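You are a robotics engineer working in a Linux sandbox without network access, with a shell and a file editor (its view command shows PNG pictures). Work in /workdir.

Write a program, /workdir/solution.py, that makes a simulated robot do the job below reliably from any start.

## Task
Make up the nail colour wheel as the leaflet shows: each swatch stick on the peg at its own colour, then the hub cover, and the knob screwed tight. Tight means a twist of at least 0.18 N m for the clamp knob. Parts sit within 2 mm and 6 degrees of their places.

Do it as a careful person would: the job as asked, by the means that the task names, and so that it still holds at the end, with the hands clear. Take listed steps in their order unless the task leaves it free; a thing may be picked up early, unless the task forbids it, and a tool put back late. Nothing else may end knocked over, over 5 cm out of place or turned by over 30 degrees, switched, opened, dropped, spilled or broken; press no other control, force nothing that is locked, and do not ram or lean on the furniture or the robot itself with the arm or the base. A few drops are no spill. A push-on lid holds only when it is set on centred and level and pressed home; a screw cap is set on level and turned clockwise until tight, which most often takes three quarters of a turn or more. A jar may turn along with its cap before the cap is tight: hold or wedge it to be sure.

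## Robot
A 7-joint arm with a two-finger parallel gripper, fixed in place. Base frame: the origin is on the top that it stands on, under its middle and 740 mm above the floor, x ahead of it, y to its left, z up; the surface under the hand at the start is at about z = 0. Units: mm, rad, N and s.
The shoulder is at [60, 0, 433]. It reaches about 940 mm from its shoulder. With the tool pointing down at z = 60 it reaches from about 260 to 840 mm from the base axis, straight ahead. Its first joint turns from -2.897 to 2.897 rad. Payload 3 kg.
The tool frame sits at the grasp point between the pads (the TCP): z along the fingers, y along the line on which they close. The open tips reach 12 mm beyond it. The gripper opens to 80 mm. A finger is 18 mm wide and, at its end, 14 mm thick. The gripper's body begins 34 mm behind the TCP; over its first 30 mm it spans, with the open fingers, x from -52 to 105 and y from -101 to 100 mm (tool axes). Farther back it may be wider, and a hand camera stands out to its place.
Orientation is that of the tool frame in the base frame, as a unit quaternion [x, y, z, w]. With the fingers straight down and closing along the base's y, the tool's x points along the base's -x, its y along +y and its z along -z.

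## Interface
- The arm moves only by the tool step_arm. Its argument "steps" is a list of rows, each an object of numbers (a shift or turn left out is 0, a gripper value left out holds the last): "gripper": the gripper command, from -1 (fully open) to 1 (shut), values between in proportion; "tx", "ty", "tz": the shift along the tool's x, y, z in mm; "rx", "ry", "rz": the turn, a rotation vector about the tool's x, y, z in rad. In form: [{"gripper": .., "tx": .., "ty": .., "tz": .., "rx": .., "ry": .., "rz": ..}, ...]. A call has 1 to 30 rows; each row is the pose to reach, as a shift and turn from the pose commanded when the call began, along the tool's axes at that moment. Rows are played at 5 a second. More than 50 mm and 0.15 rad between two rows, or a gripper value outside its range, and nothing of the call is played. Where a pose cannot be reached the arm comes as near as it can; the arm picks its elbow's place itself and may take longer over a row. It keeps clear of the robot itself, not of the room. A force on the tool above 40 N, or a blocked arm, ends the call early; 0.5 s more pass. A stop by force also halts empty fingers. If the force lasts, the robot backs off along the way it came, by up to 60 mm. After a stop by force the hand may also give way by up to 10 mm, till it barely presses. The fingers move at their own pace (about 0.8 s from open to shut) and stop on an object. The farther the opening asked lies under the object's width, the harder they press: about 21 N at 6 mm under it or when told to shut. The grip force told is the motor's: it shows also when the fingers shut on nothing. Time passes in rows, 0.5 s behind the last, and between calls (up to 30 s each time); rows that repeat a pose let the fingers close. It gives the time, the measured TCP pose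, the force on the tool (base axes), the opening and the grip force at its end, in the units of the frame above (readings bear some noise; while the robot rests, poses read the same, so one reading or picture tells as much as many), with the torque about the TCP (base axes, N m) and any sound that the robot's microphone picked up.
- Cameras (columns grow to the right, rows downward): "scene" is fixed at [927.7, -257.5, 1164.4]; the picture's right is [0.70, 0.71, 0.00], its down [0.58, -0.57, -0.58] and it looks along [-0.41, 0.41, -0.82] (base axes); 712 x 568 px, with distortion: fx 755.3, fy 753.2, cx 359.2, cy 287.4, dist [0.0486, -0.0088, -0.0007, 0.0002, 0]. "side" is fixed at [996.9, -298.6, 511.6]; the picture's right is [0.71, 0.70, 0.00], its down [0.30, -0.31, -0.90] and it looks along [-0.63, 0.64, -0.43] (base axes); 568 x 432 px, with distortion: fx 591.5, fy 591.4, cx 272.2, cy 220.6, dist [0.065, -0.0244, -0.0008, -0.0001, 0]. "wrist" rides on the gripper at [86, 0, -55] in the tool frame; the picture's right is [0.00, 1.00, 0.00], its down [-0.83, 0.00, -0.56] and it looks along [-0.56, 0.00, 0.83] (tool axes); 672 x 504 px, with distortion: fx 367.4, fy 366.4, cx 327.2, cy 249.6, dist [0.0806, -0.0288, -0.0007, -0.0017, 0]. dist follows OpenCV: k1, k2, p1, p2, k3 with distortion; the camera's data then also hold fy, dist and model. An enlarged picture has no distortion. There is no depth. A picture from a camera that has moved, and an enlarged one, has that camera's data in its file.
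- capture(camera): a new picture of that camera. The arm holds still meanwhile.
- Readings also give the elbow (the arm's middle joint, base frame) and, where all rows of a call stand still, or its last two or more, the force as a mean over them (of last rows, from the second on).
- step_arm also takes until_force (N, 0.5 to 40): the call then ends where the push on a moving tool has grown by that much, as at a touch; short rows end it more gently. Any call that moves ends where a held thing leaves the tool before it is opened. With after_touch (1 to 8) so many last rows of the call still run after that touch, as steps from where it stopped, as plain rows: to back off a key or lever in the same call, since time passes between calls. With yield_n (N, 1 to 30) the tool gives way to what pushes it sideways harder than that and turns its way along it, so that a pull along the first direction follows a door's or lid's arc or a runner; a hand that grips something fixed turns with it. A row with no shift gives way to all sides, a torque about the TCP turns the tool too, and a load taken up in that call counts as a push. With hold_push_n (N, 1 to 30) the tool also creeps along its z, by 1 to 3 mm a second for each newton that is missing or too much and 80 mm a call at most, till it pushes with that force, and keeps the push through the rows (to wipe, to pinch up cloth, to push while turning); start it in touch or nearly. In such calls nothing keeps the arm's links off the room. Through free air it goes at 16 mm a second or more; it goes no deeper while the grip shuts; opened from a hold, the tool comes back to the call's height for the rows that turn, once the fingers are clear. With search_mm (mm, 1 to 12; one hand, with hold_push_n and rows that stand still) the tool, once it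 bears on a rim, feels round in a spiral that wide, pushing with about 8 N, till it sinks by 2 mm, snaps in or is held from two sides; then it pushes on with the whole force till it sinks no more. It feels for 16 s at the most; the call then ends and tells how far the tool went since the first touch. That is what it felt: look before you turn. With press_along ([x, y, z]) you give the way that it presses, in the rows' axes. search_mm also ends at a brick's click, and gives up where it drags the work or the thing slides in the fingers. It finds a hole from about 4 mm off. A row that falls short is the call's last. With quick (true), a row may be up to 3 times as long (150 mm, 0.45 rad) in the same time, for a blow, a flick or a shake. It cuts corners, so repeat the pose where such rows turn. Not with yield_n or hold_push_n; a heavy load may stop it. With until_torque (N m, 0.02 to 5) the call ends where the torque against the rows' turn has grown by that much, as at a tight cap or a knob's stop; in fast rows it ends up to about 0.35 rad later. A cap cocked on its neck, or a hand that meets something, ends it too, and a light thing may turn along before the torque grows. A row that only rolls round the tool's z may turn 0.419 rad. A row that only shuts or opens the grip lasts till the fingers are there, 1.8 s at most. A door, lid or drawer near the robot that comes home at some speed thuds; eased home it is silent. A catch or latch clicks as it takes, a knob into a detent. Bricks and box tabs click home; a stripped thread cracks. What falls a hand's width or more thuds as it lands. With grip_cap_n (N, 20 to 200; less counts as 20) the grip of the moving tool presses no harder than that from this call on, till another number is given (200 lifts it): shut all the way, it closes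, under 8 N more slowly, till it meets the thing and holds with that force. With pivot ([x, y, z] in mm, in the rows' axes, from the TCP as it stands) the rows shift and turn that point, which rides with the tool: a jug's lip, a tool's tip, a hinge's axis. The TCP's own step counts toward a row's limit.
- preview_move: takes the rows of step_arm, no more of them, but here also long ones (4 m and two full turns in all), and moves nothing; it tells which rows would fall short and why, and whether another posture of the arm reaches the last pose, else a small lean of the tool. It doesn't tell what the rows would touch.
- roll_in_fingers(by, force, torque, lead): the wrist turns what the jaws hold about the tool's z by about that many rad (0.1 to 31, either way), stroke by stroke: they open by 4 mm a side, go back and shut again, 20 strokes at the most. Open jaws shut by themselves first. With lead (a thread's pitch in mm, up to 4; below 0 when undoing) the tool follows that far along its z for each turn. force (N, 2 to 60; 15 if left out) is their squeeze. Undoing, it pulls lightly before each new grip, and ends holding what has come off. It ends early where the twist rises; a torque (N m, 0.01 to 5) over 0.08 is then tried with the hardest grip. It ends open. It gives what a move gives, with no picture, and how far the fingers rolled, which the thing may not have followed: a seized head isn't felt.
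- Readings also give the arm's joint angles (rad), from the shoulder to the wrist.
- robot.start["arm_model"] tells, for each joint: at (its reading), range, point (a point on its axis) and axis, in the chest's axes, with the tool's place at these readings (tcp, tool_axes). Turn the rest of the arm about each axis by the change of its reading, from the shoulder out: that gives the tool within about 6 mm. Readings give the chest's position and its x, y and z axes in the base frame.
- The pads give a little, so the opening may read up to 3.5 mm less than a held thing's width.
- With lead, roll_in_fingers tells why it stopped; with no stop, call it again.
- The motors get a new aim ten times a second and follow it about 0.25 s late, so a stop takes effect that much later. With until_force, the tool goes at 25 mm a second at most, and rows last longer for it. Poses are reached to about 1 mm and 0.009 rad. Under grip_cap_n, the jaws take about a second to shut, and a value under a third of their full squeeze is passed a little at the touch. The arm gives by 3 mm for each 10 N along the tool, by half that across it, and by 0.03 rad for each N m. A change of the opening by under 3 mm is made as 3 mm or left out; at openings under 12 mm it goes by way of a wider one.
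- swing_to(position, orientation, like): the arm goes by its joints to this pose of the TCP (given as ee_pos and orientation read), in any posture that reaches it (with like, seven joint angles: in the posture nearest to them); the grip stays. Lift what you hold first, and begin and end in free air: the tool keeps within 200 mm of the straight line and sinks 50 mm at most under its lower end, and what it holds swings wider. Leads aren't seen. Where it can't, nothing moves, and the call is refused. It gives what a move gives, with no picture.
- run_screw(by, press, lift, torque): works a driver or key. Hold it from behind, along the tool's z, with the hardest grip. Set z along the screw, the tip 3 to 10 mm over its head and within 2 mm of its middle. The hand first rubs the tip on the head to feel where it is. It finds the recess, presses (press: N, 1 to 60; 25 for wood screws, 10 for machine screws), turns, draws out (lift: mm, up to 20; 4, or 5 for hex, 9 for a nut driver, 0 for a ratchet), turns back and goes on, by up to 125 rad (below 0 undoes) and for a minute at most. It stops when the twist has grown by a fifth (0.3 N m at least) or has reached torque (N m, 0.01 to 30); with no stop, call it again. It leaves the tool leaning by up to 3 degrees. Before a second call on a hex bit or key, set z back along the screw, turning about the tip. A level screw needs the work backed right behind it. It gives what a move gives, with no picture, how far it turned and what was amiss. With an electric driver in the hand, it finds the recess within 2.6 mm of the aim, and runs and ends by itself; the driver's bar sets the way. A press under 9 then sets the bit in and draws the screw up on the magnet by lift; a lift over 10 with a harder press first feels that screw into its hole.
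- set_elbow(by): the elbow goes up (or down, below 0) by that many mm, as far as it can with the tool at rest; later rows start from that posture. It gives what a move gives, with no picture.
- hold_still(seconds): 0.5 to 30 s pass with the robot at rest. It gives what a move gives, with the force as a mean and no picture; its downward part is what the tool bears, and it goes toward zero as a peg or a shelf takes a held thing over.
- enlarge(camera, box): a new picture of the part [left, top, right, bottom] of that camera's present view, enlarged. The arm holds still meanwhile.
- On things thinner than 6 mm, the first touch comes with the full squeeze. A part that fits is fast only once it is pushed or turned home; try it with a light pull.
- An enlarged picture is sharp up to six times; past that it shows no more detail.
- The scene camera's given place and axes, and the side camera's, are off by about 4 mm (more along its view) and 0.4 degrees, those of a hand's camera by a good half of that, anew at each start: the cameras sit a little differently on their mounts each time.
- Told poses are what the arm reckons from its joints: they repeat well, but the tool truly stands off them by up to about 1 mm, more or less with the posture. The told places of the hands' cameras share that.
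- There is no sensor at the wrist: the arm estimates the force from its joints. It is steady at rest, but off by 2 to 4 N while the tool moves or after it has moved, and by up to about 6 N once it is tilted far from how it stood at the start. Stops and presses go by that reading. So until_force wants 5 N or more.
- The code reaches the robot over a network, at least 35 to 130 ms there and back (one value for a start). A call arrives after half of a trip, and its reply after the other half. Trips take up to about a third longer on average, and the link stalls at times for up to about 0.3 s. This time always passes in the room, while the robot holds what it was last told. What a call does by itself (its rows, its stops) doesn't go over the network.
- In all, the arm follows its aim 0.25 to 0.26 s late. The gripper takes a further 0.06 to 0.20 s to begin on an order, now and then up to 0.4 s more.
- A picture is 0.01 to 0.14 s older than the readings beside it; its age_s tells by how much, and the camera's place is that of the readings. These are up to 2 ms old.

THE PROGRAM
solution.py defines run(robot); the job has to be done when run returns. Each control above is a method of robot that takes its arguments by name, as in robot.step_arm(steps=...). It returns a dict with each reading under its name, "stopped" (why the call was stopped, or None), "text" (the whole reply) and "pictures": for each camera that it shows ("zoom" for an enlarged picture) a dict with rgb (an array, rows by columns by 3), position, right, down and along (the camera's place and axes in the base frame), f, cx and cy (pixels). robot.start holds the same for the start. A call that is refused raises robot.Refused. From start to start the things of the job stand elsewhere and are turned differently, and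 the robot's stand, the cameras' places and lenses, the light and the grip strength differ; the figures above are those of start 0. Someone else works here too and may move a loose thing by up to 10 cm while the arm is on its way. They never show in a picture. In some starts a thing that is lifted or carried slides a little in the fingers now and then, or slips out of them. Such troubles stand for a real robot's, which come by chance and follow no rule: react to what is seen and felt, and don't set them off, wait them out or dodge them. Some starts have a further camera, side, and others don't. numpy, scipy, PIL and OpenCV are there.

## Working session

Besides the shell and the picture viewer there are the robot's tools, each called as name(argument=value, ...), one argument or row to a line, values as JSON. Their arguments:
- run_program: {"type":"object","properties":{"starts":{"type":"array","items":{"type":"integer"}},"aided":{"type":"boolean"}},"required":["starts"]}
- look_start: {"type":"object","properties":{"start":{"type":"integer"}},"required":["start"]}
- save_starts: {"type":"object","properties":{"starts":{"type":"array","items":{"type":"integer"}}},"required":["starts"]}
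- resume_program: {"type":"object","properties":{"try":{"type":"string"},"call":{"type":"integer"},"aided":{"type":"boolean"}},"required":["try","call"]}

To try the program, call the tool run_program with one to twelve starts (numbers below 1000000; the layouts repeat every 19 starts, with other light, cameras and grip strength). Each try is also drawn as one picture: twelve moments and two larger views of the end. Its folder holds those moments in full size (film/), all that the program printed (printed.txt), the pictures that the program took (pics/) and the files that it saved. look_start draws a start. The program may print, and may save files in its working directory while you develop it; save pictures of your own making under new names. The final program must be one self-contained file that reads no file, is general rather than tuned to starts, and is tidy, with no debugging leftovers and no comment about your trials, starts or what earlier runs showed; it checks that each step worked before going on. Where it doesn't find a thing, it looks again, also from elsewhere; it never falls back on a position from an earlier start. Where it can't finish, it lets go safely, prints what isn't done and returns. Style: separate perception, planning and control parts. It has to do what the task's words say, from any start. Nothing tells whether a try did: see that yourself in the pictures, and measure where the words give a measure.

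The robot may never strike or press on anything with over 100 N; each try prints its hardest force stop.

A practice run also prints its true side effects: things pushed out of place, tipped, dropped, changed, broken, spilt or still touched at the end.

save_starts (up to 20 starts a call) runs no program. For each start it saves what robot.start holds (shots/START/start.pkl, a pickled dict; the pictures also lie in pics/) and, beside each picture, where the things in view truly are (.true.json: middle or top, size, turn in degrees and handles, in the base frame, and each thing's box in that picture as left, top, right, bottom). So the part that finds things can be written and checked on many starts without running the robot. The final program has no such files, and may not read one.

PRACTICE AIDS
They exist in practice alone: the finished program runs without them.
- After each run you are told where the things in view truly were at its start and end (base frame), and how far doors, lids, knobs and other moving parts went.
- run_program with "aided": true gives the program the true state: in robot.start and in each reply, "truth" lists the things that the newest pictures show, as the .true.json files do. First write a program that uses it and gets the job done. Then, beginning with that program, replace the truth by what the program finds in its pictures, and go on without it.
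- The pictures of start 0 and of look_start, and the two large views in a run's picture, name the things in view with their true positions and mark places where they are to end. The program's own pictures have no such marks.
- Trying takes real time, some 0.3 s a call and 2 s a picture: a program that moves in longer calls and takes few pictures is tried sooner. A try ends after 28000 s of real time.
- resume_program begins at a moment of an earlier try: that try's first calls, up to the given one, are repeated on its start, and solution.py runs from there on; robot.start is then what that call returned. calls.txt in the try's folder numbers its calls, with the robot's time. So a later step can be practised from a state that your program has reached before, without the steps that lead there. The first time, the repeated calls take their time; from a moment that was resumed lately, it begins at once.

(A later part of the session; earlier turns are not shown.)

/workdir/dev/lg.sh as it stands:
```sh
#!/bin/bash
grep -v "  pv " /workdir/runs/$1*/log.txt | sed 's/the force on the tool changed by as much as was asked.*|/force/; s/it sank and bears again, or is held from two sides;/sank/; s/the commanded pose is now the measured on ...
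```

run_program(
  starts=[27,44,47,58,38,40,48,49,50,52,54,46],
  aided=true,
)

```text
start 27: the program ran to its end; ended at 822 s after 484 calls; force stops 0; side effects: none; picture: runs/035_start27/film.png
truly, at the start (base frame, mm): colour wheel base middle [430.0, 320.0, 30.0], turned 23.0 degrees; swatch stick middle [223.0, 211.0, 34.0], turned 178.0 degrees; swatch stick middle [636.0, 302.0, 34.0], turned -11.0 degrees; swatch stick middle [226.0, 325.0, 34.0], turned 178.0 degrees; swatch stick middle [222.0, 173.0, 34.0], turned 178.0 degrees; swatch stick middle [651.0, 376.0, 34.0], turned -11.0 degrees; swatch stick middle [621.0, 227.0, 34.0], turned -11.0 degrees; swatch stick middle [225.0, 287.0, 34.0], turned 178.0 degrees; swatch stick middle [613.0, 190.0, 34.0], turned -11.0 degrees; swatch stick middle [227.0, 363.0, 34.0], turned 178.0 degrees; swatch stick middle [643.0, 339.0, 34.0], turned -11.0 degrees; swatch stick middle [224.0, 249.0, 34.0], turned 178.0 degrees; swatch stick middle [628.0, 265.0, 34.0], turned -11.0 degrees; hub cover middle [109.0, 272.0, 31.0], turned 178.0 degrees; clamp knob middle [741.0, 241.0, 31.0], turned 169.0 degrees; colour wheel leaflet middle [517.0, 576.0, 133.0], turned 1.0 degrees
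truly, at the end (base frame, mm): colour wheel base middle [431.0, 319.0, 30.0], turned 24.0 degrees; swatch stick middle [403.0, 383.0, 24.0], turned 114.0 degrees; swatch stick middle [438.0, 389.0, 24.0], turned 83.0 degrees; swatch stick middle [472.0, 375.0, 24.0], turned 53.0 degrees; swatch stick middle [494.0, 347.0, 24.0], turned 24.0 degrees; swatch stick middle [500.0, 311.0, 24.0], turned -6.0 degrees; swatch stick middle [487.0, 278.0, 24.0], turned -36.0 degrees; swatch stick middle [459.0, 255.0, 24.0], turned -67.0 degrees; swatch stick middle [423.0, 250.0, 24.0], turned -97.0 degrees; swatch stick middle [389.0, 263.0, 24.0], turned -126.0 degrees; swatch stick middle [367.0, 291.0, 24.0], turned -156.0 degrees; swatch stick middle [362.0, 327.0, 24.0], turned 173.0 degrees; swatch stick middle [374.0, 360.0, 24.0], turned 144.0 degrees; hub cover middle [137.0, 228.0, 31.0], turned 176.0 degrees; clamp knob middle [741.0, 241.0, 31.0], turned 169.0 degrees; colour wheel leaflet middle [517.0, 576.0, 133.0], turned 1.0 degrees
369 cover: the fingers did not close on it
380 cover: it was not where it had been
397 cover: it is out of reach
422 cover: it is out of reach
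443 cover: it is out of reach
461 cover: it is out of reach
482 cover: it is out of reach
484 not done: putting on the cover, putting on the knob, tightening the knob

start 44: the program ran to its end; ended at 775 s after 486 calls; force stops 0; side effects: none; picture: runs/035_start44/film.png
truly, at the start (base frame, mm): colour wheel base middle [415.0, 280.0, 30.0], turned 11.0 degrees; swatch stick middle [190.0, 207.0, 34.0], turned 170.0 degrees; swatch stick middle [661.0, 313.0, 34.0], turned -12.0 degrees; swatch stick middle [210.0, 319.0, 34.0], turned 170.0 degrees; swatch stick middle [184.0, 170.0, 34.0], turned 170.0 degrees; swatch stick middle [677.0, 387.0, 34.0], turned -12.0 degrees; swatch stick middle [644.0, 238.0, 34.0], turned -12.0 degrees; swatch stick middle [203.0, 282.0, 34.0], turned 170.0 degrees; swatch stick middle [636.0, 201.0, 34.0], turned -12.0 degrees; swatch stick middle [216.0, 357.0, 34.0], turned 170.0 degrees; swatch stick middle [669.0, 350.0, 34.0], turned -12.0 degrees; swatch stick middle [197.0, 245.0, 34.0], turned 170.0 degrees; swatch stick middle [652.0, 276.0, 34.0], turned -12.0 degrees; hub cover middle [86.0, 283.0, 31.0], turned 170.0 degrees; clamp knob middle [765.0, 250.0, 31.0], turned 168.0 degrees
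truly, at the end (base frame, mm): colour wheel base middle [411.0, 282.0, 30.0], turned 6.0 degrees; swatch stick middle [403.0, 352.0, 24.0], turned 96.0 degrees; swatch stick middle [440.0, 346.0, 24.0], turned 65.0 degrees; swatch stick middle [467.0, 323.0, 24.0], turned 36.0 degrees; swatch stick middle [480.0, 289.0, 24.0], turned 6.0 degrees; swatch stick middle [474.0, 253.0, 24.0], turned -24.0 degrees; swatch stick middle [452.0, 225.0, 24.0], turned -54.0 degrees; swatch stick middle [418.0, 212.0, 24.0], turned -84.0 degrees; swatch stick middle [382.0, 218.0, 24.0], turned -115.0 degrees; swatch stick middle [354.0, 241.0, 24.0], turned -144.0 degrees; swatch stick middle [341.0, 275.0, 24.0], turned -174.0 degrees; swatch stick middle [347.0, 311.0, 24.0], turned 156.0 degrees; swatch stick middle [370.0, 339.0, 24.0], turned 126.0 degrees; hub cover middle [410.0, 282.0, 35.0], turned -46.0 degrees; clamp knob middle [411.0, 282.0, 56.0], turned 132.0 degrees; colour wheel parts board middle [148.0, 272.0, 16.0], turned -10.0 degrees
484 the knob bore a twist of 0.30 N m
486 the wheel is made up

start 47: the program ran to its end; ended at 697 s after 469 calls; force stops 0; side effects: none; picture: runs/035_start47/film.png
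truly, at the start (base frame, mm): colour wheel base middle [197.0, 436.0, 30.0], turned -138.0 degrees; swatch stick middle [93.0, 282.0, 34.0], turned -142.0 degrees; swatch stick middle [326.0, 598.0, 34.0], turned 54.0 degrees; swatch stick middle [23.0, 372.0, 34.0], turned -142.0 degrees; swatch stick middle [117.0, 252.0, 34.0], turned -142.0 degrees; swatch stick middle [264.0, 643.0, 34.0], turned 54.0 degrees; swatch stick middle [387.0, 553.0, 34.0], turned 54.0 degrees; swatch stick middle [47.0, 342.0, 34.0], turned -142.0 degrees; swatch stick middle [418.0, 531.0, 34.0], turned 54.0 degrees; swatch stick middle [0.0, 402.0, 34.0], turned -142.0 degrees; swatch stick middle [295.0, 620.0, 34.0], turned 54.0 degrees; swatch stick middle [70.0, 312.0, 34.0], turned -142.0 degrees; swatch stick middle [356.0, 576.0, 34.0], turned 54.0 degrees; hub cover middle [-33.0, 256.0, 31.0], turned -142.0 degrees; clamp knob middle [425.0, 668.0, 31.0], turned -126.0 degrees; colour wheel leaflet middle [-32.0, 626.0, 133.0], turned 43.0 degrees
truly, at the end (base frame, mm): colour wheel base middle [206.0, 430.0, 30.0], turned -139.0 degrees; swatch stick middle [252.0, 377.0, 24.0], turned -49.0 degrees; swatch stick middle [219.0, 361.0, 24.0], turned -79.0 degrees; swatch stick middle [183.0, 363.0, 24.0], turned -109.0 degrees; swatch stick middle [153.0, 384.0, 24.0], turned -139.0 degrees; swatch stick middle [137.0, 416.0, 24.0], turned -169.0 degrees; swatch stick middle [140.0, 452.0, 24.0], turned 161.0 degrees; swatch stick middle [160.0, 482.0, 24.0], turned 130.0 degrees; swatch stick middle [193.0, 498.0, 24.0], turned 101.0 degrees; swatch stick middle [228.0, 496.0, 24.0], turned 70.0 degrees; swatch stick middle [258.0, 476.0, 24.0], turned 41.0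 degrees; swatch stick middle [274.0, 443.0, 24.0], turned 11.0 degrees; swatch stick middle [272.0, 407.0, 24.0], turned -19.0 degrees; hub cover middle [206.0, 429.0, 35.0], turned -165.0 degrees; clamp knob middle [206.0, 430.0, 56.0], turned -165.0 degrees; colour wheel parts board middle [16.0, 294.0, 16.0], turned 38.0 degrees
467 the knob bore a twist of 0.29 N m
469 the wheel is made up

start 58: the program ran to its end; ended at 1192 s after 855 calls; force stops 0; side effects: none; picture: runs/035_start58/film.png
truly, at the start (base frame, mm): colour wheel base middle [326.0, -100.0, 30.0], turned -67.0 degrees; swatch stick middle [418.0, 106.0, 34.0], turned 67.0 degrees; swatch stick middle [180.0, -254.0, 34.0], turned -141.0 degrees; swatch stick middle [523.0, 62.0, 34.0], turned 67.0 degrees; swatch stick middle [383.0, 121.0, 34.0], turned 67.0 degrees; swatch stick middle [228.0, -313.0, 34.0], turned -141.0 degrees; swatch stick middle [132.0, -195.0, 34.0], turned -141.0 degrees; swatch stick middle [488.0, 77.0, 34.0], turned 67.0 degrees; swatch stick middle [108.0, -166.0, 34.0], turned -141.0 degrees; swatch stick middle [558.0, 48.0, 34.0], turned 67.0 degrees; swatch stick middle [204.0, -283.0, 34.0], turned -141.0 degrees; swatch stick middle [453.0, 92.0, 34.0], turned 67.0 degrees; swatch stick middle [156.0, -225.0, 34.0], turned -141.0 degrees; hub cover middle [515.0, 191.0, 31.0], turned 67.0 degrees; clamp knob middle [67.0, -297.0, 31.0], turned 39.0 degrees; colour wheel parts board middle [491.0, 133.0, 16.0], turned -113.0 degrees
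truly, at the end (base frame, mm): colour wheel base middle [327.0, -100.0, 30.0], turned -68.0 degrees; swatch stick middle [391.0, -74.0, 24.0], turned 22.0 degrees; swatch stick middle [396.0, -109.0, 24.0], turned -8.0 degrees; swatch stick middle [381.0, -143.0, 24.0], turned -39.0 degrees; swatch stick middle [352.0, -165.0, 24.0], turned -68.0 degrees; swatch stick middle [317.0, -169.0, 24.0], turned -98.0 degrees; swatch stick middle [284.0, -155.0, 24.0], turned -128.0 degrees; swatch stick middle [262.0, -126.0, 24.0], turned -158.0 degrees; swatch stick middle [524.0, 68.0, 34.0], turned 67.0 degrees; swatch stick middle [532.0, 23.0, 34.0], turned 70.0 degrees; swatch stick middle [300.0, -35.0, 24.0], turned 112.0 degrees; swatch stick middle [336.0, -31.0, 24.0], turned 82.0 degrees; swatch stick middle [369.0, -45.0, 24.0], turned 52.0 degrees; hub cover middle [515.0, 191.0, 31.0], turned 67.0 degrees; colour wheel leaflet middle [456.0, -328.0, 133.0], turned -128.0 degrees; colour wheel parts board middle [127.0, -273.0, 16.0], turned -141.0 degrees
236 pink: it is out of reach
245 pink: the arm did not get there: out of reach
253 pink: the arm did not get there: out of reach
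261 pink: the arm did not get there: out of reach
269 pink: the arm did not get there: out of reach
277 pink: the arm did not get there: out of reach
285 pink: the arm did not get there: out of reach
330 brown: the arm did not get there: out of reach
338 brown: the arm did not get there: out of reach
344 brown: the arm did not get there: out of reach
350 brown: the arm did not get there: out of reach
358 brown: the arm did not get there: out of reach
366 brown: the arm did not get there: out of reach
372 brown: the arm did not get there: out of reach
376 brown: the arm did not get there: out of reach
500 pink: it has to be laid down and taken at another slant
521 pink: the fingers met something beside it
533 pink: the fingers met something beside it
545 pink: the fingers met something beside it
557 pink: the fingers met something beside it
569 pink: the fingers met something beside it
581 pink: the fingers met something beside it
593 brown: the fingers met something beside it
605 brown: the fingers met something beside it
617 brown: the fingers met something beside it
629 brown: the fingers met something beside it
641 brown: the fingers met something beside it
653 brown: the fingers met something beside it
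665 brown: the fingers met something beside it
688 pink: the fingers met something beside it
700 pink: the fingers met something beside it
712 pink: the fingers met something beside it
724 pink: the fingers met something beside it
736 pink: the fingers met something beside it
748 pink: the fingers met something beside it
760 pink: the fingers met something beside it
772 brown: the fingers met something beside it
784 brown: the fingers met something beside it
796 brown: the fingers met something beside it
808 brown: the fingers met something beside it
820 brown: the fingers met something beside it
832 brown: the fingers met something beside it
844 brown: the fingers met something beside it
855 not done: putting on the pink stick, putting on the brown stick, putting on the cover, putting on the knob, tightening the knob

start 38: the program ran to its end; ended at 745 s after 478 calls; force stops 0; side effects: none; picture: runs/035_start38/film.png
truly, at the start (base frame, mm): colour wheel base middle [462.0, 318.0, 30.0], turned 85.0 degrees; swatch stick middle [199.0, 221.0, 34.0], turned -173.0 degrees; swatch stick middle [638.0, 305.0, 34.0], turned 3.0 degrees; swatch stick middle [185.0, 335.0, 34.0], turned -173.0 degrees; swatch stick middle [204.0, 184.0, 34.0], turned -173.0 degrees; swatch stick middle [634.0, 381.0, 34.0], turned 3.0 degrees; swatch stick middle [642.0, 229.0, 34.0], turned 3.0 degrees; swatch stick middle [190.0, 297.0, 34.0], turned -173.0 degrees; swatch stick middle [644.0, 191.0, 34.0], turned 3.0 degrees; swatch stick middle [180.0, 372.0, 34.0], turned -173.0 degrees; swatch stick middle [636.0, 343.0, 34.0], turned 3.0 degrees; swatch stick middle [195.0, 259.0, 34.0], turned -173.0 degrees; swatch stick middle [640.0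, 267.0, 34.0], turned 3.0 degrees; hub cover middle [78.0, 263.0, 31.0], turned -173.0 degrees; clamp knob middle [755.0, 273.0, 31.0], turned -177.0 degrees; colour wheel leaflet middle [371.0, 566.0, 133.0], turned 3.0 degrees
truly, at the end (base frame, mm): colour wheel base middle [464.0, 316.0, 30.0], turned 82.0 degrees; swatch stick middle [395.0, 326.0, 24.0], turned 172.0 degrees; swatch stick middle [409.0, 359.0, 24.0], turned 141.0 degrees; swatch stick middle [438.0, 381.0, 24.0], turned 111.0 degrees; swatch stick middle [474.0, 385.0, 24.0], turned 81.0 degrees; swatch stick middle [507.0, 370.0, 24.0], turned 51.0 degrees; swatch stick middle [528.0, 342.0, 24.0], turned 21.0 degrees; swatch stick middle [533.0, 306.0, 24.0], turned -8.0 degrees; swatch stick middle [519.0, 273.0, 24.0], turned -38.0 degrees; swatch stick middle [490.0, 251.0, 24.0], turned -68.0 degrees; swatch stick middle [454.0, 247.0, 24.0], turned -98.0 degrees; swatch stick middle [421.0, 261.0, 24.0], turned -128.0 degrees; swatch stick middle [399.0, 291.0, 24.0], turned -158.0 degrees; hub cover middle [463.0, 316.0, 35.0], turned 144.0 degrees; clamp knob middle [464.0, 316.0, 56.0], turned 152.0 degrees; colour wheel parts board middle [692.0, 289.0, 16.0], turned 3.0 degrees
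476 the knob bore a twist of 0.23 N m
478 the wheel is made up

start 40: the program ran to its end; ended at 817 s after 491 calls; force stops 0; side effects: none; picture: runs/035_start40/film.png
truly, at the start (base frame, mm): colour wheel base middle [440.0, 300.0, 30.0], turned 87.0 degrees; swatch stick middle [193.0, 221.0, 34.0], turned -172.0 degrees; swatch stick middle [633.0, 308.0, 34.0], turned 0.0 degrees; swatch stick middle [178.0, 334.0, 34.0], turned -172.0 degrees; swatch stick middle [198.0, 183.0, 34.0], turned -172.0 degrees; swatch stick middle [633.0, 384.0, 34.0], turned 0.0 degrees; swatch stick middle [633.0, 232.0, 34.0], turned 0.0 degrees; swatch stick middle [183.0, 296.0, 34.0], turned -172.0 degrees; swatch stick middle [633.0, 194.0, 34.0], turned 0.0 degrees; swatch stick middle [173.0, 371.0, 34.0], turned -172.0 degrees; swatch stick middle [633.0, 346.0, 34.0], turned 0.0 degrees; swatch stick middle [188.0, 258.0, 34.0], turned -172.0 degrees; swatch stick middle [633.0, 270.0, 34.0], turned 0.0 degrees; hub cover middle [72.0, 262.0, 31.0], turned -172.0 degrees; clamp knob middle [748.0, 269.0, 31.0], turned 180.0 degrees; colour wheel parts board middle [686.0, 289.0, 16.0], turned 0.0 degrees
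truly, at the end (base frame, mm): colour wheel base middle [440.0, 295.0, 30.0], turned 81.0 degrees; swatch stick middle [372.0, 306.0, 24.0], turned 171.0 degrees; swatch stick middle [387.0, 339.0, 24.0], turned 141.0 degrees; swatch stick middle [415.0, 360.0, 24.0], turned 111.0 degrees; swatch stick middle [452.0, 364.0, 24.0], turned 80.0 degrees; swatch stick middle [485.0, 349.0, 24.0], turned 50.0 degrees; swatch stick middle [506.0, 320.0, 24.0], turned 21.0 degrees; swatch stick middle [510.0, 284.0, 24.0], turned -9.0 degrees; swatch stick middle [495.0, 251.0, 24.0], turned -39.0 degrees; swatch stick middle [466.0, 230.0, 24.0], turned -69.0 degrees; swatch stick middle [429.0, 227.0, 24.0], turned -99.0 degrees; swatch stick middle [396.0, 241.0, 24.0], turned -129.0 degrees; swatch stick middle [375.0, 271.0, 24.0], turned -159.0 degrees; hub cover middle [440.0, 295.0, 35.0], turned 134.0 degrees; clamp knob middle [440.0, 295.0, 56.0], turned 148.0 degrees; colour wheel parts board middle [686.0, 289.0, 16.0], turned 0.0 degrees
489 the knob bore a twist of 0.28 N m
491 the wheel is made up

start 48: the program ran to its end; ended at 3086 s after 1591 calls; force stops 22, the hardest at 104 N; side effects: none; picture: runs/035_start48/film.png
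truly, at the start (base frame, mm): colour wheel base middle [485.0, 268.0, 30.0], turned -73.0 degrees; swatch stick middle [269.0, 199.0, 34.0], turned 178.0 degrees; swatch stick middle [694.0, 212.0, 34.0], turned 16.0 degrees; swatch stick middle [273.0, 313.0, 34.0], turned 178.0 degrees; swatch stick middle [267.0, 161.0, 34.0], turned 178.0 degrees; swatch stick middle [673.0, 284.0, 34.0], turned 16.0 degrees; swatch stick middle [716.0, 139.0, 34.0], turned 16.0 degrees; swatch stick middle [272.0, 275.0, 34.0], turned 178.0 degrees; swatch stick middle [727.0, 102.0, 34.0], turned 16.0 degrees; swatch stick middle [275.0, 351.0, 34.0], turned 178.0 degrees; swatch stick middle [684.0, 248.0, 34.0], turned 16.0 degrees; swatch stick middle [270.0, 237.0, 34.0], turned 178.0 degrees; swatch stick middle [705.0, 175.0, 34.0], turned 16.0 degrees; hub cover middle [156.0, 260.0, 31.0], turned 178.0 degrees; clamp knob middle [816.0, 207.0, 31.0], turned -164.0 degrees; colour wheel leaflet middle [428.0, 517.0, 133.0], turned 0.0 degrees
truly, at the end (base frame, mm): colour wheel base middle [496.0, 269.0, 30.0], turned -70.0 degrees; swatch stick middle [494.0, 301.0, 25.0], turned 113.0 degrees; swatch stick middle [565.0, 256.0, 24.0], turned -11.0 degrees; swatch stick middle [549.0, 224.0, 24.0], turned -40.0 degrees; swatch stick middle [519.0, 203.0, 24.0], turned -71.0 degrees; swatch stick middle [484.0, 200.0, 24.0], turned -100.0 degrees; swatch stick middle [451.0, 215.0, 24.0], turned -130.0 degrees; swatch stick middle [430.0, 246.0, 24.0], turned -161.0 degrees; swatch stick middle [428.0, 281.0, 24.0], turned 170.0 degrees; swatch stick middle [409.0, 307.0, 16.0], turned 157.0 degrees; swatch stick middle [511.0, 365.0, 18.0], turned 87.0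 degrees; swatch stick middle [279.0, 395.0, 3.0], turned 170.0 degrees; swatch stick middle [557.0, 345.0, 15.0], turned 59.0 degrees; hub cover middle [156.0, 260.0, 31.0], turned 178.0 degrees; clamp knob middle [816.0, 207.0, 31.0], turned -164.0 degrees; colour wheel parts board middle [751.0, 208.0, 16.0], turned 16.0 degrees
get there: stopped in row 5: the force on the tool passed its limit at 40 N (the readings are from after the stop); the commanded pose is now the measured one
1467 grey: the arm did not get there: stopped in row 5: the force on the tool passed its limit at 41 N (the readings are from after the stop); the commanded pose is now the measured one
1477 grey: the arm did not get there: stopped in row 5: the force on the tool passed its limit at 40 N (the readings are from after the stop); the commanded pose is now the measured one
1487 grey: the arm did not get there: stopped in row 5: the force on the tool passed its limit at 50 N (the readings are from after the stop); the commanded pose is now the measured one
1497 grey: the arm did not get there: stopped in row 7: the force on the tool passed its limit at 49 N (the readings are from after the stop); the commanded pose is now the measured one
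1507 grey: the arm did not get there: stopped in row 5: the force on the tool passed its limit at 67 N (the readings are from after the stop); the commanded pose is now the measured one
1519 grey: the arm did not get there: stopped in row 2: the force on the tool passed its limit at 43 N (the readings are from after the stop); the commanded pose is now the measured one
1529 white: it was not where it had been
1544 white: it was not found
1562 white: the arm did not get there: stopped in row 11: the force on the tool passed its limit at 66 N (the readings are from after the stop); the commanded pose is now the measured one
1567 white: the arm did not get there: stopped in row 10: the force on the tool passed its limit at 40 N (the readings are from after the stop); the commanded pose is now the measured one
1571 white: the arm did not get there: stopped in row 11: the force on the tool passed its limit at 104 N (the readings are from after the stop); the commanded pose is now the measured one
1576 white: the arm did not get there: stopped in row 10: the force on the tool passed its limit at 63 N (the readings are from after the stop); the commanded pose is now the measured one
1580 white: the arm did not get there: stopped in row 9: the force on the tool passed its limit at 93 N (the readings are from after the stop); the commanded pose is now the measured one
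1591 not done: putting on the red stick, putting on the brown stick, putting on the black stick, putting on the grey stick, putting on the white stick, putting on the cover, putting on the knob, tightening the knob

start 49: the program ran to its end; ended at 753 s after 483 calls; force stops 0; side effects: none; picture: runs/035_start49/film.png
truly, at the start (base frame, mm): colour wheel base middle [441.0, 276.0, 30.0], turned 169.0 degrees; swatch stick middle [223.0, 209.0, 34.0], turned -170.0 degrees; swatch stick middle [643.0, 280.0, 34.0], turned 2.0 degrees; swatch stick middle [202.0, 321.0, 34.0], turned -170.0 degrees; swatch stick middle [230.0, 171.0, 34.0], turned -170.0 degrees; swatch stick middle [641.0, 356.0, 34.0], turned 2.0 degrees; swatch stick middle [645.0, 204.0, 34.0], turned 2.0 degrees; swatch stick middle [209.0, 284.0, 34.0], turned -170.0 degrees; swatch stick middle [646.0, 166.0, 34.0], turned 2.0 degrees; swatch stick middle [195.0, 358.0, 34.0], turned -170.0 degrees; swatch stick middle [642.0, 318.0, 34.0], turned 2.0 degrees; swatch stick middle [216.0, 246.0, 34.0], turned -170.0 degrees; swatch stick middle [644.0, 242.0, 34.0], turned 2.0 degrees; hub cover middle [99.0, 244.0, 31.0], turned -170.0 degrees; clamp knob middle [759.0, 244.0, 31.0], turned -178.0 degrees; colour wheel leaflet middle [446.0, 541.0, 133.0], turned 9.0 degrees
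truly, at the end (base frame, mm): colour wheel base middle [427.0, 271.0, 30.0], turned 164.0 degrees; swatch stick middle [408.0, 205.0, 24.0], turned -106.0 degrees; swatch stick middle [376.0, 223.0, 24.0], turned -136.0 degrees; swatch stick middle [359.0, 254.0, 24.0], turned -166.0 degrees; swatch stick middle [360.0, 290.0, 24.0], turned 164.0 degrees; swatch stick middle [378.0, 322.0, 24.0], turned 134.0 degrees; swatch stick middle [410.0, 339.0, 24.0], turned 104.0 degrees; swatch stick middle [446.0, 339.0, 24.0], turned 74.0 degrees; swatch stick middle [477.0, 320.0, 24.0], turned 44.0 degrees; swatch stick middle [494.0, 288.0, 24.0], turned 14.0 degrees; swatch stick middle [494.0, 252.0, 24.0], turned -16.0 degrees; swatch stick middle [475.0, 221.0, 24.0], turned -46.0 degrees; swatch stick middle [444.0, 204.0, 24.0], turned -76.0 degrees; hub cover middle [427.0, 272.0, 35.0], turned 140.0 degrees; clamp knob middle [427.0, 271.0, 56.0], turned 143.0 degrees; colour wheel leaflet middle [446.0, 541.0, 133.0], turned 9.0 degrees
481 the knob bore a twist of 0.26 N m
483 the wheel is made up

start 50: the program ran to its end; ended at 793 s after 483 calls; force stops 0; side effects: none; picture: runs/035_start50/film.png
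truly, at the start (base frame, mm): colour wheel base middle [440.0, 316.0, 30.0], turned -161.0 degrees; swatch stick middle [248.0, 246.0, 34.0], turned -166.0 degrees; swatch stick middle [678.0, 298.0, 34.0], turned -4.0 degrees; swatch stick middle [221.0, 356.0, 34.0], turned -166.0 degrees; swatch stick middle [257.0, 209.0, 34.0], turned -166.0 degrees; swatch stick middle [683.0, 374.0, 34.0], turned -4.0 degrees; swatch stick middle [673.0, 222.0, 34.0], turned -4.0 degrees; swatch stick middle [230.0, 319.0, 34.0], turned -166.0 degrees; swatch stick middle [670.0, 184.0, 34.0], turned -4.0 degrees; swatch stick middle [212.0, 393.0, 34.0], turned -166.0 degrees; swatch stick middle [680.0, 336.0, 34.0], turned -4.0 degrees; swatch stick middle [239.0, 283.0, 34.0], turned -166.0 degrees; swatch stick middle [675.0, 260.0, 34.0], turned -4.0 degrees; hub cover middle [122.0, 274.0, 31.0], turned -166.0 degrees; clamp knob middle [790.0, 251.0, 31.0], turned 176.0 degrees
truly, at the end (base frame, mm): colour wheel base middle [444.0, 306.0, 30.0], turned -167.0 degrees; swatch stick middle [459.0, 237.0, 24.0], turned -77.0 degrees; swatch stick middle [423.0, 239.0, 24.0], turned -107.0 degrees; swatch stick middle [392.0, 258.0, 24.0], turned -137.0 degrees; swatch stick middle [376.0, 290.0, 24.0], turned -167.0 degrees; swatch stick middle [377.0, 326.0, 24.0], turned 163.0 degrees; swatch stick middle [396.0, 357.0, 24.0], turned 133.0 degrees; swatch stick middle [429.0, 374.0, 24.0], turned 103.0 degrees; swatch stick middle [465.0, 372.0, 24.0], turned 73.0 degrees; swatch stick middle [495.0, 353.0, 24.0], turned 43.0 degrees; swatch stick middle [511.0, 321.0, 24.0], turned 13.0 degrees; swatch stick middle [511.0, 285.0, 24.0], turned -17.0 degrees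; swatch stick middle [491.0, 254.0, 24.0], turned -47.0 degrees; hub cover middle [443.0, 305.0, 35.0], turned -1.0 degrees; clamp knob middle [443.0, 306.0, 56.0], turned 142.0 degrees; colour wheel leaflet middle [405.0, 564.0, 133.0], turned 0.0 degrees
481 the knob bore a twist of 0.23 N m
483 the wheel is made up

start 52: the program ran to its end; ended at 762 s after 502 calls; force stops 0; side effects: none; picture: runs/035_start52/film.png
truly, at the start (base frame, mm): colour wheel base middle [434.0, 265.0, 30.0], turned 75.0 degrees; swatch stick middle [229.0, 187.0, 34.0], turned 178.0 degrees; swatch stick middle [675.0, 217.0, 34.0], turned 2.0 degrees; swatch stick middle [233.0, 301.0, 34.0], turned 178.0 degrees; swatch stick middle [227.0, 149.0, 34.0], turned 178.0 degrees; swatch stick middle [673.0, 293.0, 34.0], turned 2.0 degrees; swatch stick middle [677.0, 141.0, 34.0], turned 2.0 degrees; swatch stick middle [231.0, 263.0, 34.0], turned 178.0 degrees; swatch stick middle [678.0, 103.0, 34.0], turned 2.0 degrees; swatch stick middle [234.0, 339.0, 34.0], turned 178.0 degrees; swatch stick middle [674.0, 255.0, 34.0], turned 2.0 degrees; swatch stick middle [230.0, 225.0, 34.0], turned 178.0 degrees; swatch stick middle [676.0, 179.0, 34.0], turned 2.0 degrees; hub cover middle [116.0, 248.0, 31.0], turned 178.0 degrees; clamp knob middle [791.0, 181.0, 31.0], turned -178.0 degrees; colour wheel parts board middle [728.0, 199.0, 16.0], turned 2.0 degrees
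truly, at the end (base frame, mm): colour wheel base middle [436.0, 260.0, 30.0], turned 70.0 degrees; swatch stick middle [371.0, 284.0, 24.0], turned 160.0 degrees; swatch stick middle [391.0, 313.0, 24.0], turned 131.0 degrees; swatch stick middle [424.0, 329.0, 24.0], turned 100.0 degrees; swatch stick middle [460.0, 326.0, 24.0], turned 70.0 degrees; swatch stick middle [490.0, 306.0, 24.0], turned 40.0 degrees; swatch stick middle [505.0, 273.0, 24.0], turned 10.0 degrees; swatch stick middle [502.0, 237.0, 24.0], turned -20.0 degrees; swatch stick middle [482.0, 208.0, 24.0], turned -50.0 degrees; swatch stick middle [449.0, 192.0, 24.0], turned -80.0 degrees; swatch stick middle [413.0, 194.0, 24.0], turned -110.0 degrees; swatch stick middle [383.0, 215.0, 24.0], turned -139.0 degrees; swatch stick middle [368.0, 248.0, 24.0], turned -170.0 degrees; hub cover middle [437.0, 261.0, 35.0], turned 133.0 degrees; clamp knob middle [436.0, 260.0, 56.0], turned 149.0 degrees; colour wheel leaflet middle [530.0, 509.0, 133.0], turned -2.0 degrees
500 the knob bore a twist of 0.24 N m
502 the wheel is made up

start 54: the program ran to its end; ended at 727 s after 478 calls; force stops 0; side effects: none; picture: runs/035_start54/film.png
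truly, at the start (base frame, mm): colour wheel base middle [478.0, 282.0, 30.0], turned -15.0 degrees; swatch stick middle [237.0, 174.0, 34.0], turned 168.0 degrees; swatch stick middle [690.0, 210.0, 34.0], turned 16.0 degrees; swatch stick middle [260.0, 285.0, 34.0], turned 168.0 degrees; swatch stick middle [229.0, 136.0, 34.0], turned 168.0 degrees; swatch stick middle [668.0, 283.0, 34.0], turned 16.0 degrees; swatch stick middle [711.0, 138.0, 34.0], turned 16.0 degrees; swatch stick middle [253.0, 248.0, 34.0], turned 168.0 degrees; swatch stick middle [722.0, 101.0, 34.0], turned 16.0 degrees; swatch stick middle [268.0, 322.0, 34.0], turned 168.0 degrees; swatch stick middle [679.0, 247.0, 34.0], turned 16.0 degrees; swatch stick middle [245.0, 211.0, 34.0], turned 168.0 degrees; swatch stick middle [700.0, 174.0, 34.0], turned 16.0 degrees; hub cover middle [136.0, 253.0, 31.0], turned 168.0 degrees; clamp knob middle [811.0, 206.0, 31.0], turned -164.0 degrees; colour wheel leaflet middle [523.0, 508.0, 133.0], turned -3.0 degrees
truly, at the end (base frame, mm): colour wheel base middle [479.0, 278.0, 30.0], turned -17.0 degrees; swatch stick middle [499.0, 345.0, 24.0], turned 73.0 degrees; swatch stick middle [530.0, 326.0, 24.0], turned 43.0 degrees; swatch stick middle [547.0, 294.0, 24.0], turned 13.0 degrees; swatch stick middle [546.0, 258.0, 24.0], turned -17.0 degrees; swatch stick middle [527.0, 227.0, 24.0], turned -47.0 degrees; swatch stick middle [495.0, 210.0, 24.0], turned -77.0 degrees; swatch stick middle [459.0, 211.0, 24.0], turned -107.0 degrees; swatch stick middle [428.0, 230.0, 24.0], turned -137.0 degrees; swatch stick middle [411.0, 262.0, 24.0], turned -167.0 degrees; swatch stick middle [412.0, 298.0, 24.0], turned 163.0 degrees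; swatch stick middle [431.0, 329.0, 24.0], turned 133.0 degrees; swatch stick middle [463.0, 346.0, 24.0], turned 103.0 degrees; hub cover middle [479.0, 278.0, 35.0], turned 127.0 degrees; clamp knob middle [479.0, 278.0, 56.0], turned 152.0 degrees; colour wheel leaflet middle [523.0, 508.0, 133.0], turned -3.0 degrees
476 the knob bore a twist of 0.37 N m
478 the wheel is made up

start 46: the program ran to its end; ended at 806 s after 509 calls; force stops 1, the hardest at 40 N; side effects: none; picture: runs/035_start46/film.png
truly, at the start (base frame, mm): colour wheel base middle [430.0, 319.0, 30.0], turned 23.0 degrees; swatch stick middle [223.0, 211.0, 34.0], turned 178.0 degrees; swatch stick middle [636.0, 302.0, 34.0], turned -11.0 degrees; swatch stick middle [226.0, 325.0, 34.0], turned 178.0 degrees; swatch stick middle [222.0, 173.0, 34.0], turned 178.0 degrees; swatch stick middle [651.0, 376.0, 34.0], turned -11.0 degrees; swatch stick middle [621.0, 227.0, 34.0], turned -11.0 degrees; swatch stick middle [225.0, 287.0, 34.0], turned 178.0 degrees; swatch stick middle [613.0, 190.0, 34.0], turned -11.0 degrees; swatch stick middle [227.0, 363.0, 34.0], turned 178.0 degrees; swatch stick middle [643.0, 339.0, 34.0], turned -11.0 degrees; swatch stick middle [224.0, 249.0, 34.0], turned 178.0 degrees; swatch stick middle [628.0, 264.0, 34.0], turned -11.0 degrees; hub cover middle [109.0, 272.0, 31.0], turned 178.0 degrees; clamp knob middle [741.0, 240.0, 31.0], turned 169.0 degrees; colour wheel parts board middle [171.0, 270.0, 16.0], turned -2.0 degrees
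truly, at the end (base frame, mm): colour wheel base middle [426.0, 319.0, 30.0], turned 18.0 degrees; swatch stick middle [405.0, 386.0, 24.0], turned 108.0 degrees; swatch stick middle [441.0, 387.0, 24.0], turned 78.0 degrees; swatch stick middle [473.0, 371.0, 24.0], turned 48.0 degrees; swatch stick middle [493.0, 341.0, 24.0], turned 18.0 degrees; swatch stick middle [494.0, 305.0, 24.0], turned -12.0 degrees; swatch stick middle [478.0, 272.0, 24.0], turned -42.0 degrees; swatch stick middle [448.0, 253.0, 24.0], turned -72.0 degrees; swatch stick middle [412.0, 251.0, 24.0], turned -102.0 degrees; swatch stick middle [379.0, 267.0, 24.0], turned -132.0 degrees; swatch stick middle [360.0, 298.0, 24.0], turned -162.0 degrees; swatch stick middle [358.0, 334.0, 24.0], turned 168.0 degrees; swatch stick middle [375.0, 366.0, 24.0], turned 138.0 degrees; hub cover middle [426.0, 319.0, 35.0], turned -37.0 degrees; clamp knob middle [426.0, 319.0, 56.0], turned 138.0 degrees; colour wheel leaflet middle [517.0, 575.0, 133.0], turned 1.0 degrees
507 the knob bore a twist of 0.22 N m
509 the wheel is made up
```

```bash
cd /workdir; dev/lg.sh 035_start48 230 | awk '/sits_right True purple/{f=1} f{print}' | head -150
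```

```text
  324 sits_right True purple 0.03 blue +0.16
  332 identify pink [688.8  91.   36.1] [-0.7 -1.   1.2] [0.  0.  0.3]
  pickcol pink 0.02 brown +0.22
  343 fit_held [ 0.9  0.7 -0.5] [ 0.2 -0.1 -0.1] q=0.97 end:0.80 hol:1.00 nai:1.00 roo:1.00 sid:1.00
  343 track_wheel [-0.3  0.2  0.1] [0. 0. 0.]
  345 fit_held [ 0.3 -0.3  0. ] [ 0.3 -0.1  0. ] q=0.98 end:1.00 hol:0.93 nai:1.00 roo:1.00 sid:1.00
  345 track_wheel [-0.  -0.2  0.2] [ 0.  0. -0.]
  351 track_wheel [ 0.1  0.2 -0.1] [0. 0. 0.]
  351 fit_seated pink q=0.99 nai:1.00 roo:1.00 sid:0.97
  351 sits_right True pink 0.02 white +0.27
  356 identify brown [313.4 349.1  35.8] [-1.1  1.1  1.1] [ 0.  0. -0.]
  pickcol brown 0.00 black +0.13
  366 fit_held [-0.5  0.8 -0.2] [ 0.4 -0.2  0.2] q=0.85 end:0.80 hol:0.93 nai:0.67 roo:0.80 sid:1.00
  366 track_wheel [ 0.1 -0.6 -0.1] [0. 0. 0.]
  368 fit_held [0.4 0.1 0.4] [-1.6 -0.2 -0.3] q=0.95 end:1.00 hol:1.00 nai:0.75 roo:1.00 sid:1.00
  368 track_wheel [-0.4  0.1  0.1] [0. 0. 0.]
  374 track_wheel [ 0.4  0.1 -0.2] [0. 0. 0.]
  374 fit_seated brown q=1.00 nai:1.00 roo:1.00 sid:1.00
  374 sits_right True brown 0.02 black +0.12
  381 identify black [646.4 236.7  35.1] [-0.9 -0.4  0.7] [0.  0.  0.1]
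  pickcol black 0.04 grey +0.09
  391 fit_held [0.4 0.9 0.1] [-0.5 -0.4 -0.1] q=0.94 end:1.00 hol:0.79 nai:1.00 roo:1.00 sid:1.00
  391 track_wheel [-0.3  0.2  0.2] [ 0.  0. -0.]
  393 fit_held [-0.1 -0.2  0.6] [0.3 0.4 0.2] q=0.97 end:0.80 hol:1.00 nai:1.00 roo:1.00 sid:1.00
  393 track_wheel [-0.  -0.2 -0.2] [ 0.  0. -0.]
   [395 637s step_arm] [476.4, 333.5, 35.3] F=[-0.8, -0.9, 3.0] T=[-0.01, -0.19, 0.23] w=9.2 row 5: force 
   miss 396 [0.1 7.3 2.9] [ 0.  -0.2  1.7] [469.5 331.2  32.4] 1.2 [0.604, 0.784, 0.051, 2.155, -0.152, 0.206, -1.054]
   miss 397 [0.2 1.  2.3] [-0.2 -0.1  0.1] [468.6 330.7  42.1] 1.16 [0.595, 0.756, 0.059, 2.173, -0.15, 0.22, -1.058]
>> 398 black: it did not go down into its seat
  400 fit_held [ 1.1 -0.   3.2] [-1.8  6.7 -0.2] q=1.00 end:1.00 hol:1.00 nai:1.00 roo:1.00 sid:1.00
  400 track_wheel [-3.  -1.2  0.1] [0.  0.  2.5]
  402 fit_held [-0.5  0.   0.4] [0.7 0.2 0.1] q=0.96 end:0.75 hol:1.00 nai:1.00 roo:1.00 sid:1.00
  402 track_wheel [-0.1 -0.3 -0.2] [0. 0. 0.]
   [404 663s step_arm] [471.2, 329.6, 35.3] F=[-0.5, -0.3, 1.0] T=[-0.15, -0.01, 0.17] w=9.2 row 3: force 
   miss 405 [ 1.5 -0.4  1.4] [0.6 0.2 4. ] [472.  328.5  33.7] 1.25 [0.421, 0.796, 0.194, 2.171, -0.106, 0.171, -1.189]
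   miss 406 [0.3 2.1 2.2] [-0.2  0.1  0. ] [469.9 327.9  43.5] 1.18 [0.415, 0.768, 0.201, 2.189, -0.106, 0.187, -1.187]
>> 407 black: it did not go down into its seat
   [412 692s step_arm] [286.4, 350.8, 39.8] F=[-0.8, 0.6, 0.5] T=[-0.08, 0.04, 0.26] w=9.2 row 8: force 
  grasp black [-0. -0. -5.] 2.18
  423 identify_askew black [314.2 349.6  36.1] [ -0.6  -0.8 178. ] q=0.97 end:1.00 hol:1.00 nai:1.00 roo:1.00 sid:0.91
  grasp black [ 0. -0. -5.] 2.19
  433 fit_held [-0.3  0.5  0.2] [ 0.2 -0.2  0.1] q=0.91 end:0.80 hol:0.86 nai:1.00 roo:1.00 sid:0.92
  433 track_wheel [ 2.1 -0.9  0.2] [ 0.   0.  -0.6]
  435 fit_held [-0.4 -0.2  0.4] [-0.4  0.3  0.1] q=1.00 end:1.00 hol:1.00 nai:1.00 roo:1.00 sid:1.00
  435 track_wheel [ 0.  -0.1 -0.1] [ 0.  0. -0.]
   [437 726s step_arm] [472.3, 335.0, 36.2] F=[-1.0, -0.1, 0.8] T=[-0.05, -0.1, 0.3] w=9.2 row 3: force 
   miss 438 [ 4.1 -1.   3.6] [0.5 0.6 0.4] [474.6 331.5  32.6] 1.22 [0.712, 0.787, -0.026, 2.147, 0.056, 0.206, -1.26]
   miss 439 [0.9 1.6 2.6] [-0.4  0.   0.5] [473.4 330.1  42. ] 1.22 [0.709, 0.757, -0.024, 2.164, 0.056, 0.222, -1.257]
>> 440 black: it did not go down into its seat
  442 fit_held [1.4 0.3 5. ] [-1.5  8.3 -0.4] q=0.98 end:1.00 hol:1.00 nai:1.00 roo:1.00 sid:0.89
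  442 track_wheel [ 0.9 -2.3  0.1] [ 0.   0.  -0.1]
  444 fit_held [ 0.2  0.2 -0.3] [0.6 0.  0.2] q=0.97 end:0.80 hol:1.00 nai:1.00 roo:1.00 sid:1.00
  444 track_wheel [-0.4 -0.2 -0.2] [ 0.  0. -0.]
   [446 753s step_arm] [474.3, 331.6, 35.5] F=[-1.2, -1.0, 0.8] T=[0.07, -0.14, 0.15] w=9.2 row 5: force 
   [447 767s step_arm] [473.3, 333.0, 32.6] F=[-0.9, -1.7, -0.4] T=[0.08, -0.09, 0.23] w=9.2 row 5: sank   | 
>> 448 black: it did not go down into its seat
   [453 778s step_arm] [282.0, 352.0, 41.3] F=[-1.4, -1.9, 1.4] T=[0.08, -0.05, 0.24] w=9.2 row 9: force 
  grasp black [-0. -0. 10.] 1.93
  464 identify_askew black [313.4 350.5  35.1] [  0.2  -2.  177.9] q=1.00 end:1.00 hol:1.00 nai:1.00 roo:1.00 sid:1.00
  grasp black [-0. -0. 10.] 1.94
  474 fit_held [0.2 0.6 0.6] [ 1.2  0.3 -0.2] q=0.94 end:1.00 hol:0.86 nai:0.89 roo:1.00 sid:1.00
  474 track_wheel [-0.2  1.3  0.2] [0.  0.  0.1]
  476 fit_held [-0.2  0.2  0.4] [0.2 0.1 0.2] q=1.00 end:1.00 hol:1.00 nai:1.00 roo:1.00 sid:1.00
  476 track_wheel [-0.1  0.4 -0.1] [0. 0. 0.]
   [478 812s step_arm] [475.9, 325.8, 35.7] F=[-1.5, -1.6, 2.7] T=[0.01, -0.22, 0.08] w=9.2 row 5: force 
   miss 479 [-5.1  4.9  3.7] [0.2 0.3 3.2] [469.7 329.   31.9] 1.25 [0.677, 0.782, -0.003, 2.176, -0.04, 0.157, -1.14]
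   miss 480 [ 0.8 -0.7  2.5] [-0.2 -0.3  0.1] [470.7 328.5  41.4] 1.18 [0.663, 0.754, 0.005, 2.192, -0.04, 0.168, -1.147]
>> 481 black: it did not go down into its seat
  483 fit_held [1.6 0.1 2.9] [-4.   7.6 -0.2] q=1.00 end:1.00 hol:1.00 nai:1.00 roo:1.00 sid:1.00
  483 track_wheel [-1.9 -0.9  0.1] [0. 0. 1.]
  485 fit_held [-0.7  0.2  0.6] [1.4 0.2 0.1] q=1.00 end:1.00 hol:1.00 nai:1.00 roo:1.00 sid:1.00
  485 track_wheel [-0.  -0.3  0. ] [0.  0.  0.2]
   [487 838s step_arm] [474.0, 323.3, 36.3] F=[-0.5, -0.4, 0.8] T=[-0.09, -0.08, 0.26] w=9.2 row 3: force 
   [488 851s step_arm] [474.0, 329.1, 33.5] F=[-0.8, -2.1, 0.1] T=[0.04, -0.29, 0.15] w=9.2 row 5: sank   | 
>> 489 black: it did not go down into its seat
   [494 862s step_arm] [290.3, 351.6, 40.5] F=[-0.4, -3.1, 1.3] T=[0.21, -0.11, 0.22] w=9.2 row 8: force 
  grasp black [-0. -5.  0.] 2.1
  505 identify_askew black [314.3 350.3  36.4] [ -0.8  -0.2 177.4] q=0.98 end:1.00 hol:1.00 nai:1.00 roo:1.00 sid:0.94
  grasp black [-0. -5.  0.] 2.1
  515 fit_held [-0.9  0.7 -0.2] [-0.1 -0.4 -0.1] q=1.00 end:1.00 hol:1.00 nai:1.00 roo:1.00 sid:1.00
  515 track_wheel [ 2.8 -0.3 -0. ] [ 0.  0. -1.]
  517 fit_held [ 0.2 -0.2  0.2] [0.  0.  0.1] q=1.00 end:1.00 hol:1.00 nai:1.00 roo:1.00 sid:1.00
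  517 track_wheel [-0.2 -0.2  0.1] [ 0.  0. -0.]
   [519 896s step_arm] [475.3, 328.9, 36.1] F=[-0.3, -2.2, 1.0] T=[0.13, -0.15, 0.16] w=9.2 row 5: force 
   miss 520 [2.9 1.3 1.9] [0.2 0.9 0.9] [475.  325.9  34. ] 1.24 [0.705, 0.78, -0.007, 2.159, 0.353, 0.19, -1.543]
>> 521 black: it did not go down into its seat
   [526 924s step_arm] [285.1, 350.1, 43.4] F=[0.0, -2.0, -0.6] T=[0.09, 0.05, 0.14] w=9.2 row 7: force 
  534 identify grey [309.  235.2  35.2] [-0.7  1.   0.7] [ 0.   0.  -0.1]
  pickcol grey 0.01 white +0.11
  544 fit_held [-0.3  0.2  0.1] [-0.3 -0.3 -0.1] q=0.87 end:0.80 hol:0.71 nai:0.89 roo:1.00 sid:1.00
  544 track_wheel [-0.6 -0.5  0.1] [0.  0.  0.4]
  546 fit_held [-0.4  0.3  0.2] [-0.1 -0.1 -0.1] q=0.95 end:1.00 hol:1.00 nai:0.78 roo:1.00 sid:1.00
  546 track_wheel [-0.2 -0.1 -0.2] [ 0.  0. -0.]
   [548 954s step_arm] [505.5, 331.2, 34.8] F=[-1.2, -0.6, 0.1] T=[0.01, -0.13, 0.16] w=9.2 row 5: force 
   miss 549 [ 6.2 -1.6  1.5] [-0.   0.8  0.7] [506.  324.8  33.4] 0.76 [0.815, 0.824, -0.143, 2.049, 0.319, 0.312, -0.977]
>> 550 grey: it did not go down into its seat
  552 fit_held [ 1.3 -0.4  2.2] [-0.5  5.2  0.2] q=1.00 end:1.00 hol:1.00 nai:1.00 roo:1.00 sid:1.00
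  552 track_wheel [-1.6 -4.9  0. ] [ 0.   0.  -0.5]
  554 fit_held [-0.4  0.2  0.2] [0.1 0.1 0.1] q=1.00 end:1.00 hol:1.00 nai:1.00 roo:1.00 sid:1.00
  554 track_wheel [-0.3 -0.4 -0.1] [ 0.  0. -0.]
   [556 978s step_arm] [506.0, 324.1, 35.4] F=[-0.4, -0.3, 4.1] T=[-0.13, -0.12, 0.32] w=9.2 row 5: force 
   miss 557 [-3.7 -0.   0.3] [-0.4  0.2  0.6] [506.7 327.7  35.4] 0.76 [0.67, 0.81, -0.01, 2.079, 0.351, 0.222, -1.054]
   miss 558 [ 2.6 -0.6  3.4] [-0.   0.4  0.3] [506.8 325.3  43.8] 0.74 [0.677, 0.785, -0.021, 2.093, 0.346, 0.239, -1.045]
>> 559 grey: it did not go down into its seat
   [564 1007s step_arm] [286.0, 351.2, 49.1] F=[0.9, -0.7, 1.0] T=[-0.07, 0.15, 0.36] w=9.2 row 5: force 
  grasp grey [-0.  0. -5.] 2.18
  575 identify_askew grey [317.3 387.9   4. ] [ -1.5 -12.6 169.4] q=0.82 end:0.00 hol:0.96 nai:1.00 roo:0.90 sid:0.87
  grasp grey [-5.  0. -5.] 2.0
   [577 1022s step_arm] [283.3, 391.9, 72.9] F=[-2.1, -2.1, 1.3] T=[0.15, -0.33, 0.25] w=24.2 row 6: the force on the tool passed its limit at 40 N (the readings are from after the stop);   | 
>> 577 grey: the arm did not get there: stopped in row 6: the force on the tool passed its limit at 40 N (the readings are from after the stop); 
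  grasp grey [-5. -0. 10.] 1.75
  585 identify_askew grey [314.2 348.7  35.6] [ -0.1  -2.8 178.4] q=1.00 end:1.00 hol:1.00 nai:1.00 roo:1.00 sid:1.00
  grasp grey [5. 0. 0.] 2.12
  595 fit_held [-0.4  0.3 -0.4] [ 5.6 -0.4 -0.1] q=0.90 end:0.80 hol:0.71 nai:1.00 roo:1.00 sid:1.00
  595 track_wheel [-1.2  1.3  0. ] [0.  0.  0.6]
  597 fit_held [-0.6 -0.   0.3] [1.4 0.1 0. ] q=0.95 end:1.00 hol:1.00 nai:0.78 roo:1.00 sid:1.00
  597 track_wheel [-0.1 -0.4  0.1] [ 0.  0. -0.]
   [599 1052s step_arm] [503.4, 326.3, 35.9] F=[0.8, -0.8, 1.0] T=[0.05, 0.06, 0.25] w=9.2 row 5: force 
   miss 600 [-1.3  0.1  1.6] [0.2 0.4 4.4] [503.7 327.6  34.3] 0.76 [0.831, 0.82, -0.157, 2.112, 0.045, 0.154, -0.639]
   miss 601 [-0.2  2.   1.9] [-0.2  0.1 -0.2] [502.  328.2  44.2] 0.69 [0.834, 0.791, -0.159, 2.129, 0.042, 0.169, -0.639]
>> 602 grey: it did not go down into its seat
   [607 1083s step_arm] [283.0, 349.6, 41.3] F=[-0.6, -2.7, 1.8] T=[0.24, -0.04, 0.08] w=9.2 row 9: force 
  grasp grey [ 0. -0. 10.] 1.93
  618 identify_askew grey [318.8 386.2   7.5] [ -2.1   4.7 168.7] q=0.82 end:0.50 hol:1.00 nai:1.00 roo:1.00 sid:0.62
  grasp grey [  0.   0. -10.] 2.09
   [620 1100s step_arm] [293.0, 395.6, 94.7] F=[-2.3, -0.7, -0.2] T=[0.11, -0.21, 0.3] w=24.2 row 6: the force on the tool passed its limit at 40 N (the readings are from after the stop);   | 
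>> 620 grey: the arm did not get there: stopped in row 6: the force on the tool passed its limit at 40 N (the readings are from after the stop); 
  grasp grey [-0.  5.  0.] 1.9
   [624 1105s step_arm] [281.0, 395.8, 96.4] F=[-1.2, -1.5, 0.3] T=[0.07, -0.2, 0.29] w=24.2 row 10: the force on the tool passed its limit at 40 N (the readings are from after the stop);   | 
>> 624 grey: the arm did not get there: stopped in row 10: the force on the tool passed its limit at 40 N (the readings are from after the stop); 
  grasp grey [5. 0. 5.] 1.82
  632 identify_askew grey [317.9 387.3   5.2] [ -1.7  -7.6 169.6] q=0.91 end:0.60 hol:1.00 nai:0.98 roo:0.90 sid:0.91
  grasp grey [-5. -0.  5.] 1.83
   [634 1117s step_arm] [288.7, 391.7, 68.1] F=[-0.3, -2.2, 0.8] T=[0.24, -0.1, 0.2] w=21.2 row 4: the force on the tool passed its limit at 40 N (the readings are from after the stop);   | 
>> 634 grey: the arm did not get there: stopped in row 4: the force on the tool passed its limit at 40 N (the readings are from after the stop); 
  642 identify white [667.5 164.1  36.2] [-0.5 -0.4  0.8] [0.  0.  0.1]
  pickcol white 0.01 grey +0.06
  652 fit_held [-0.5 -0.1 -0.2] [ 0.9 -0.1 -0.1] q=0.96 end:1.00 hol:0.86 nai:1.00 roo:1.00 sid:1.00
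  652 track_wheel [ 2.   1.  -0.1] [ 0.   0.  -1.3]
  654 fit_held [0.  0.3 0.1] [ 0.9 -0.  -0. ] q=0.96 end:1.00 hol:0.86 nai:1.00 roo:1.00 sid:1.00
  654 track_wheel [ 0.  0. -0.] [0. 0. 0.]
   [656 1148s step_arm] [534.6, 312.6, 37.4] F=[-0.6, -0.8, 1.6] T=[0.01, -0.02, 0.33] w=9.0 row 4: force 
   [657 1151s step_arm] [533.2, 312.5, 31.1] F=[-0.5, -1.9, -0.3] T=[0.09, 0.0, 0.36] w=9.0 row 5: sank   | 
  661 track_wheel [ 0.  -0.1  0.3] [ 0.  0. -0.]
  661 fit_seated white q=1.00 nai:1.00 roo:1.00 sid:1.00
  661 sits_right True white 0.02 grey +0.11
  665 track_wheel [ 0.2  0.3 -0.1] [ 0.  0. -0.]
  670 track_wheel [ 0.1  0.3 -0.1] [ 0.  0. -0.]
  670 fit_seated orange q=0.99 nai:1.00 roo:1.00 sid:0.98
  670 fit_seated yellow q=0.87 nai:1.00 roo:1.00 sid:0.72
```

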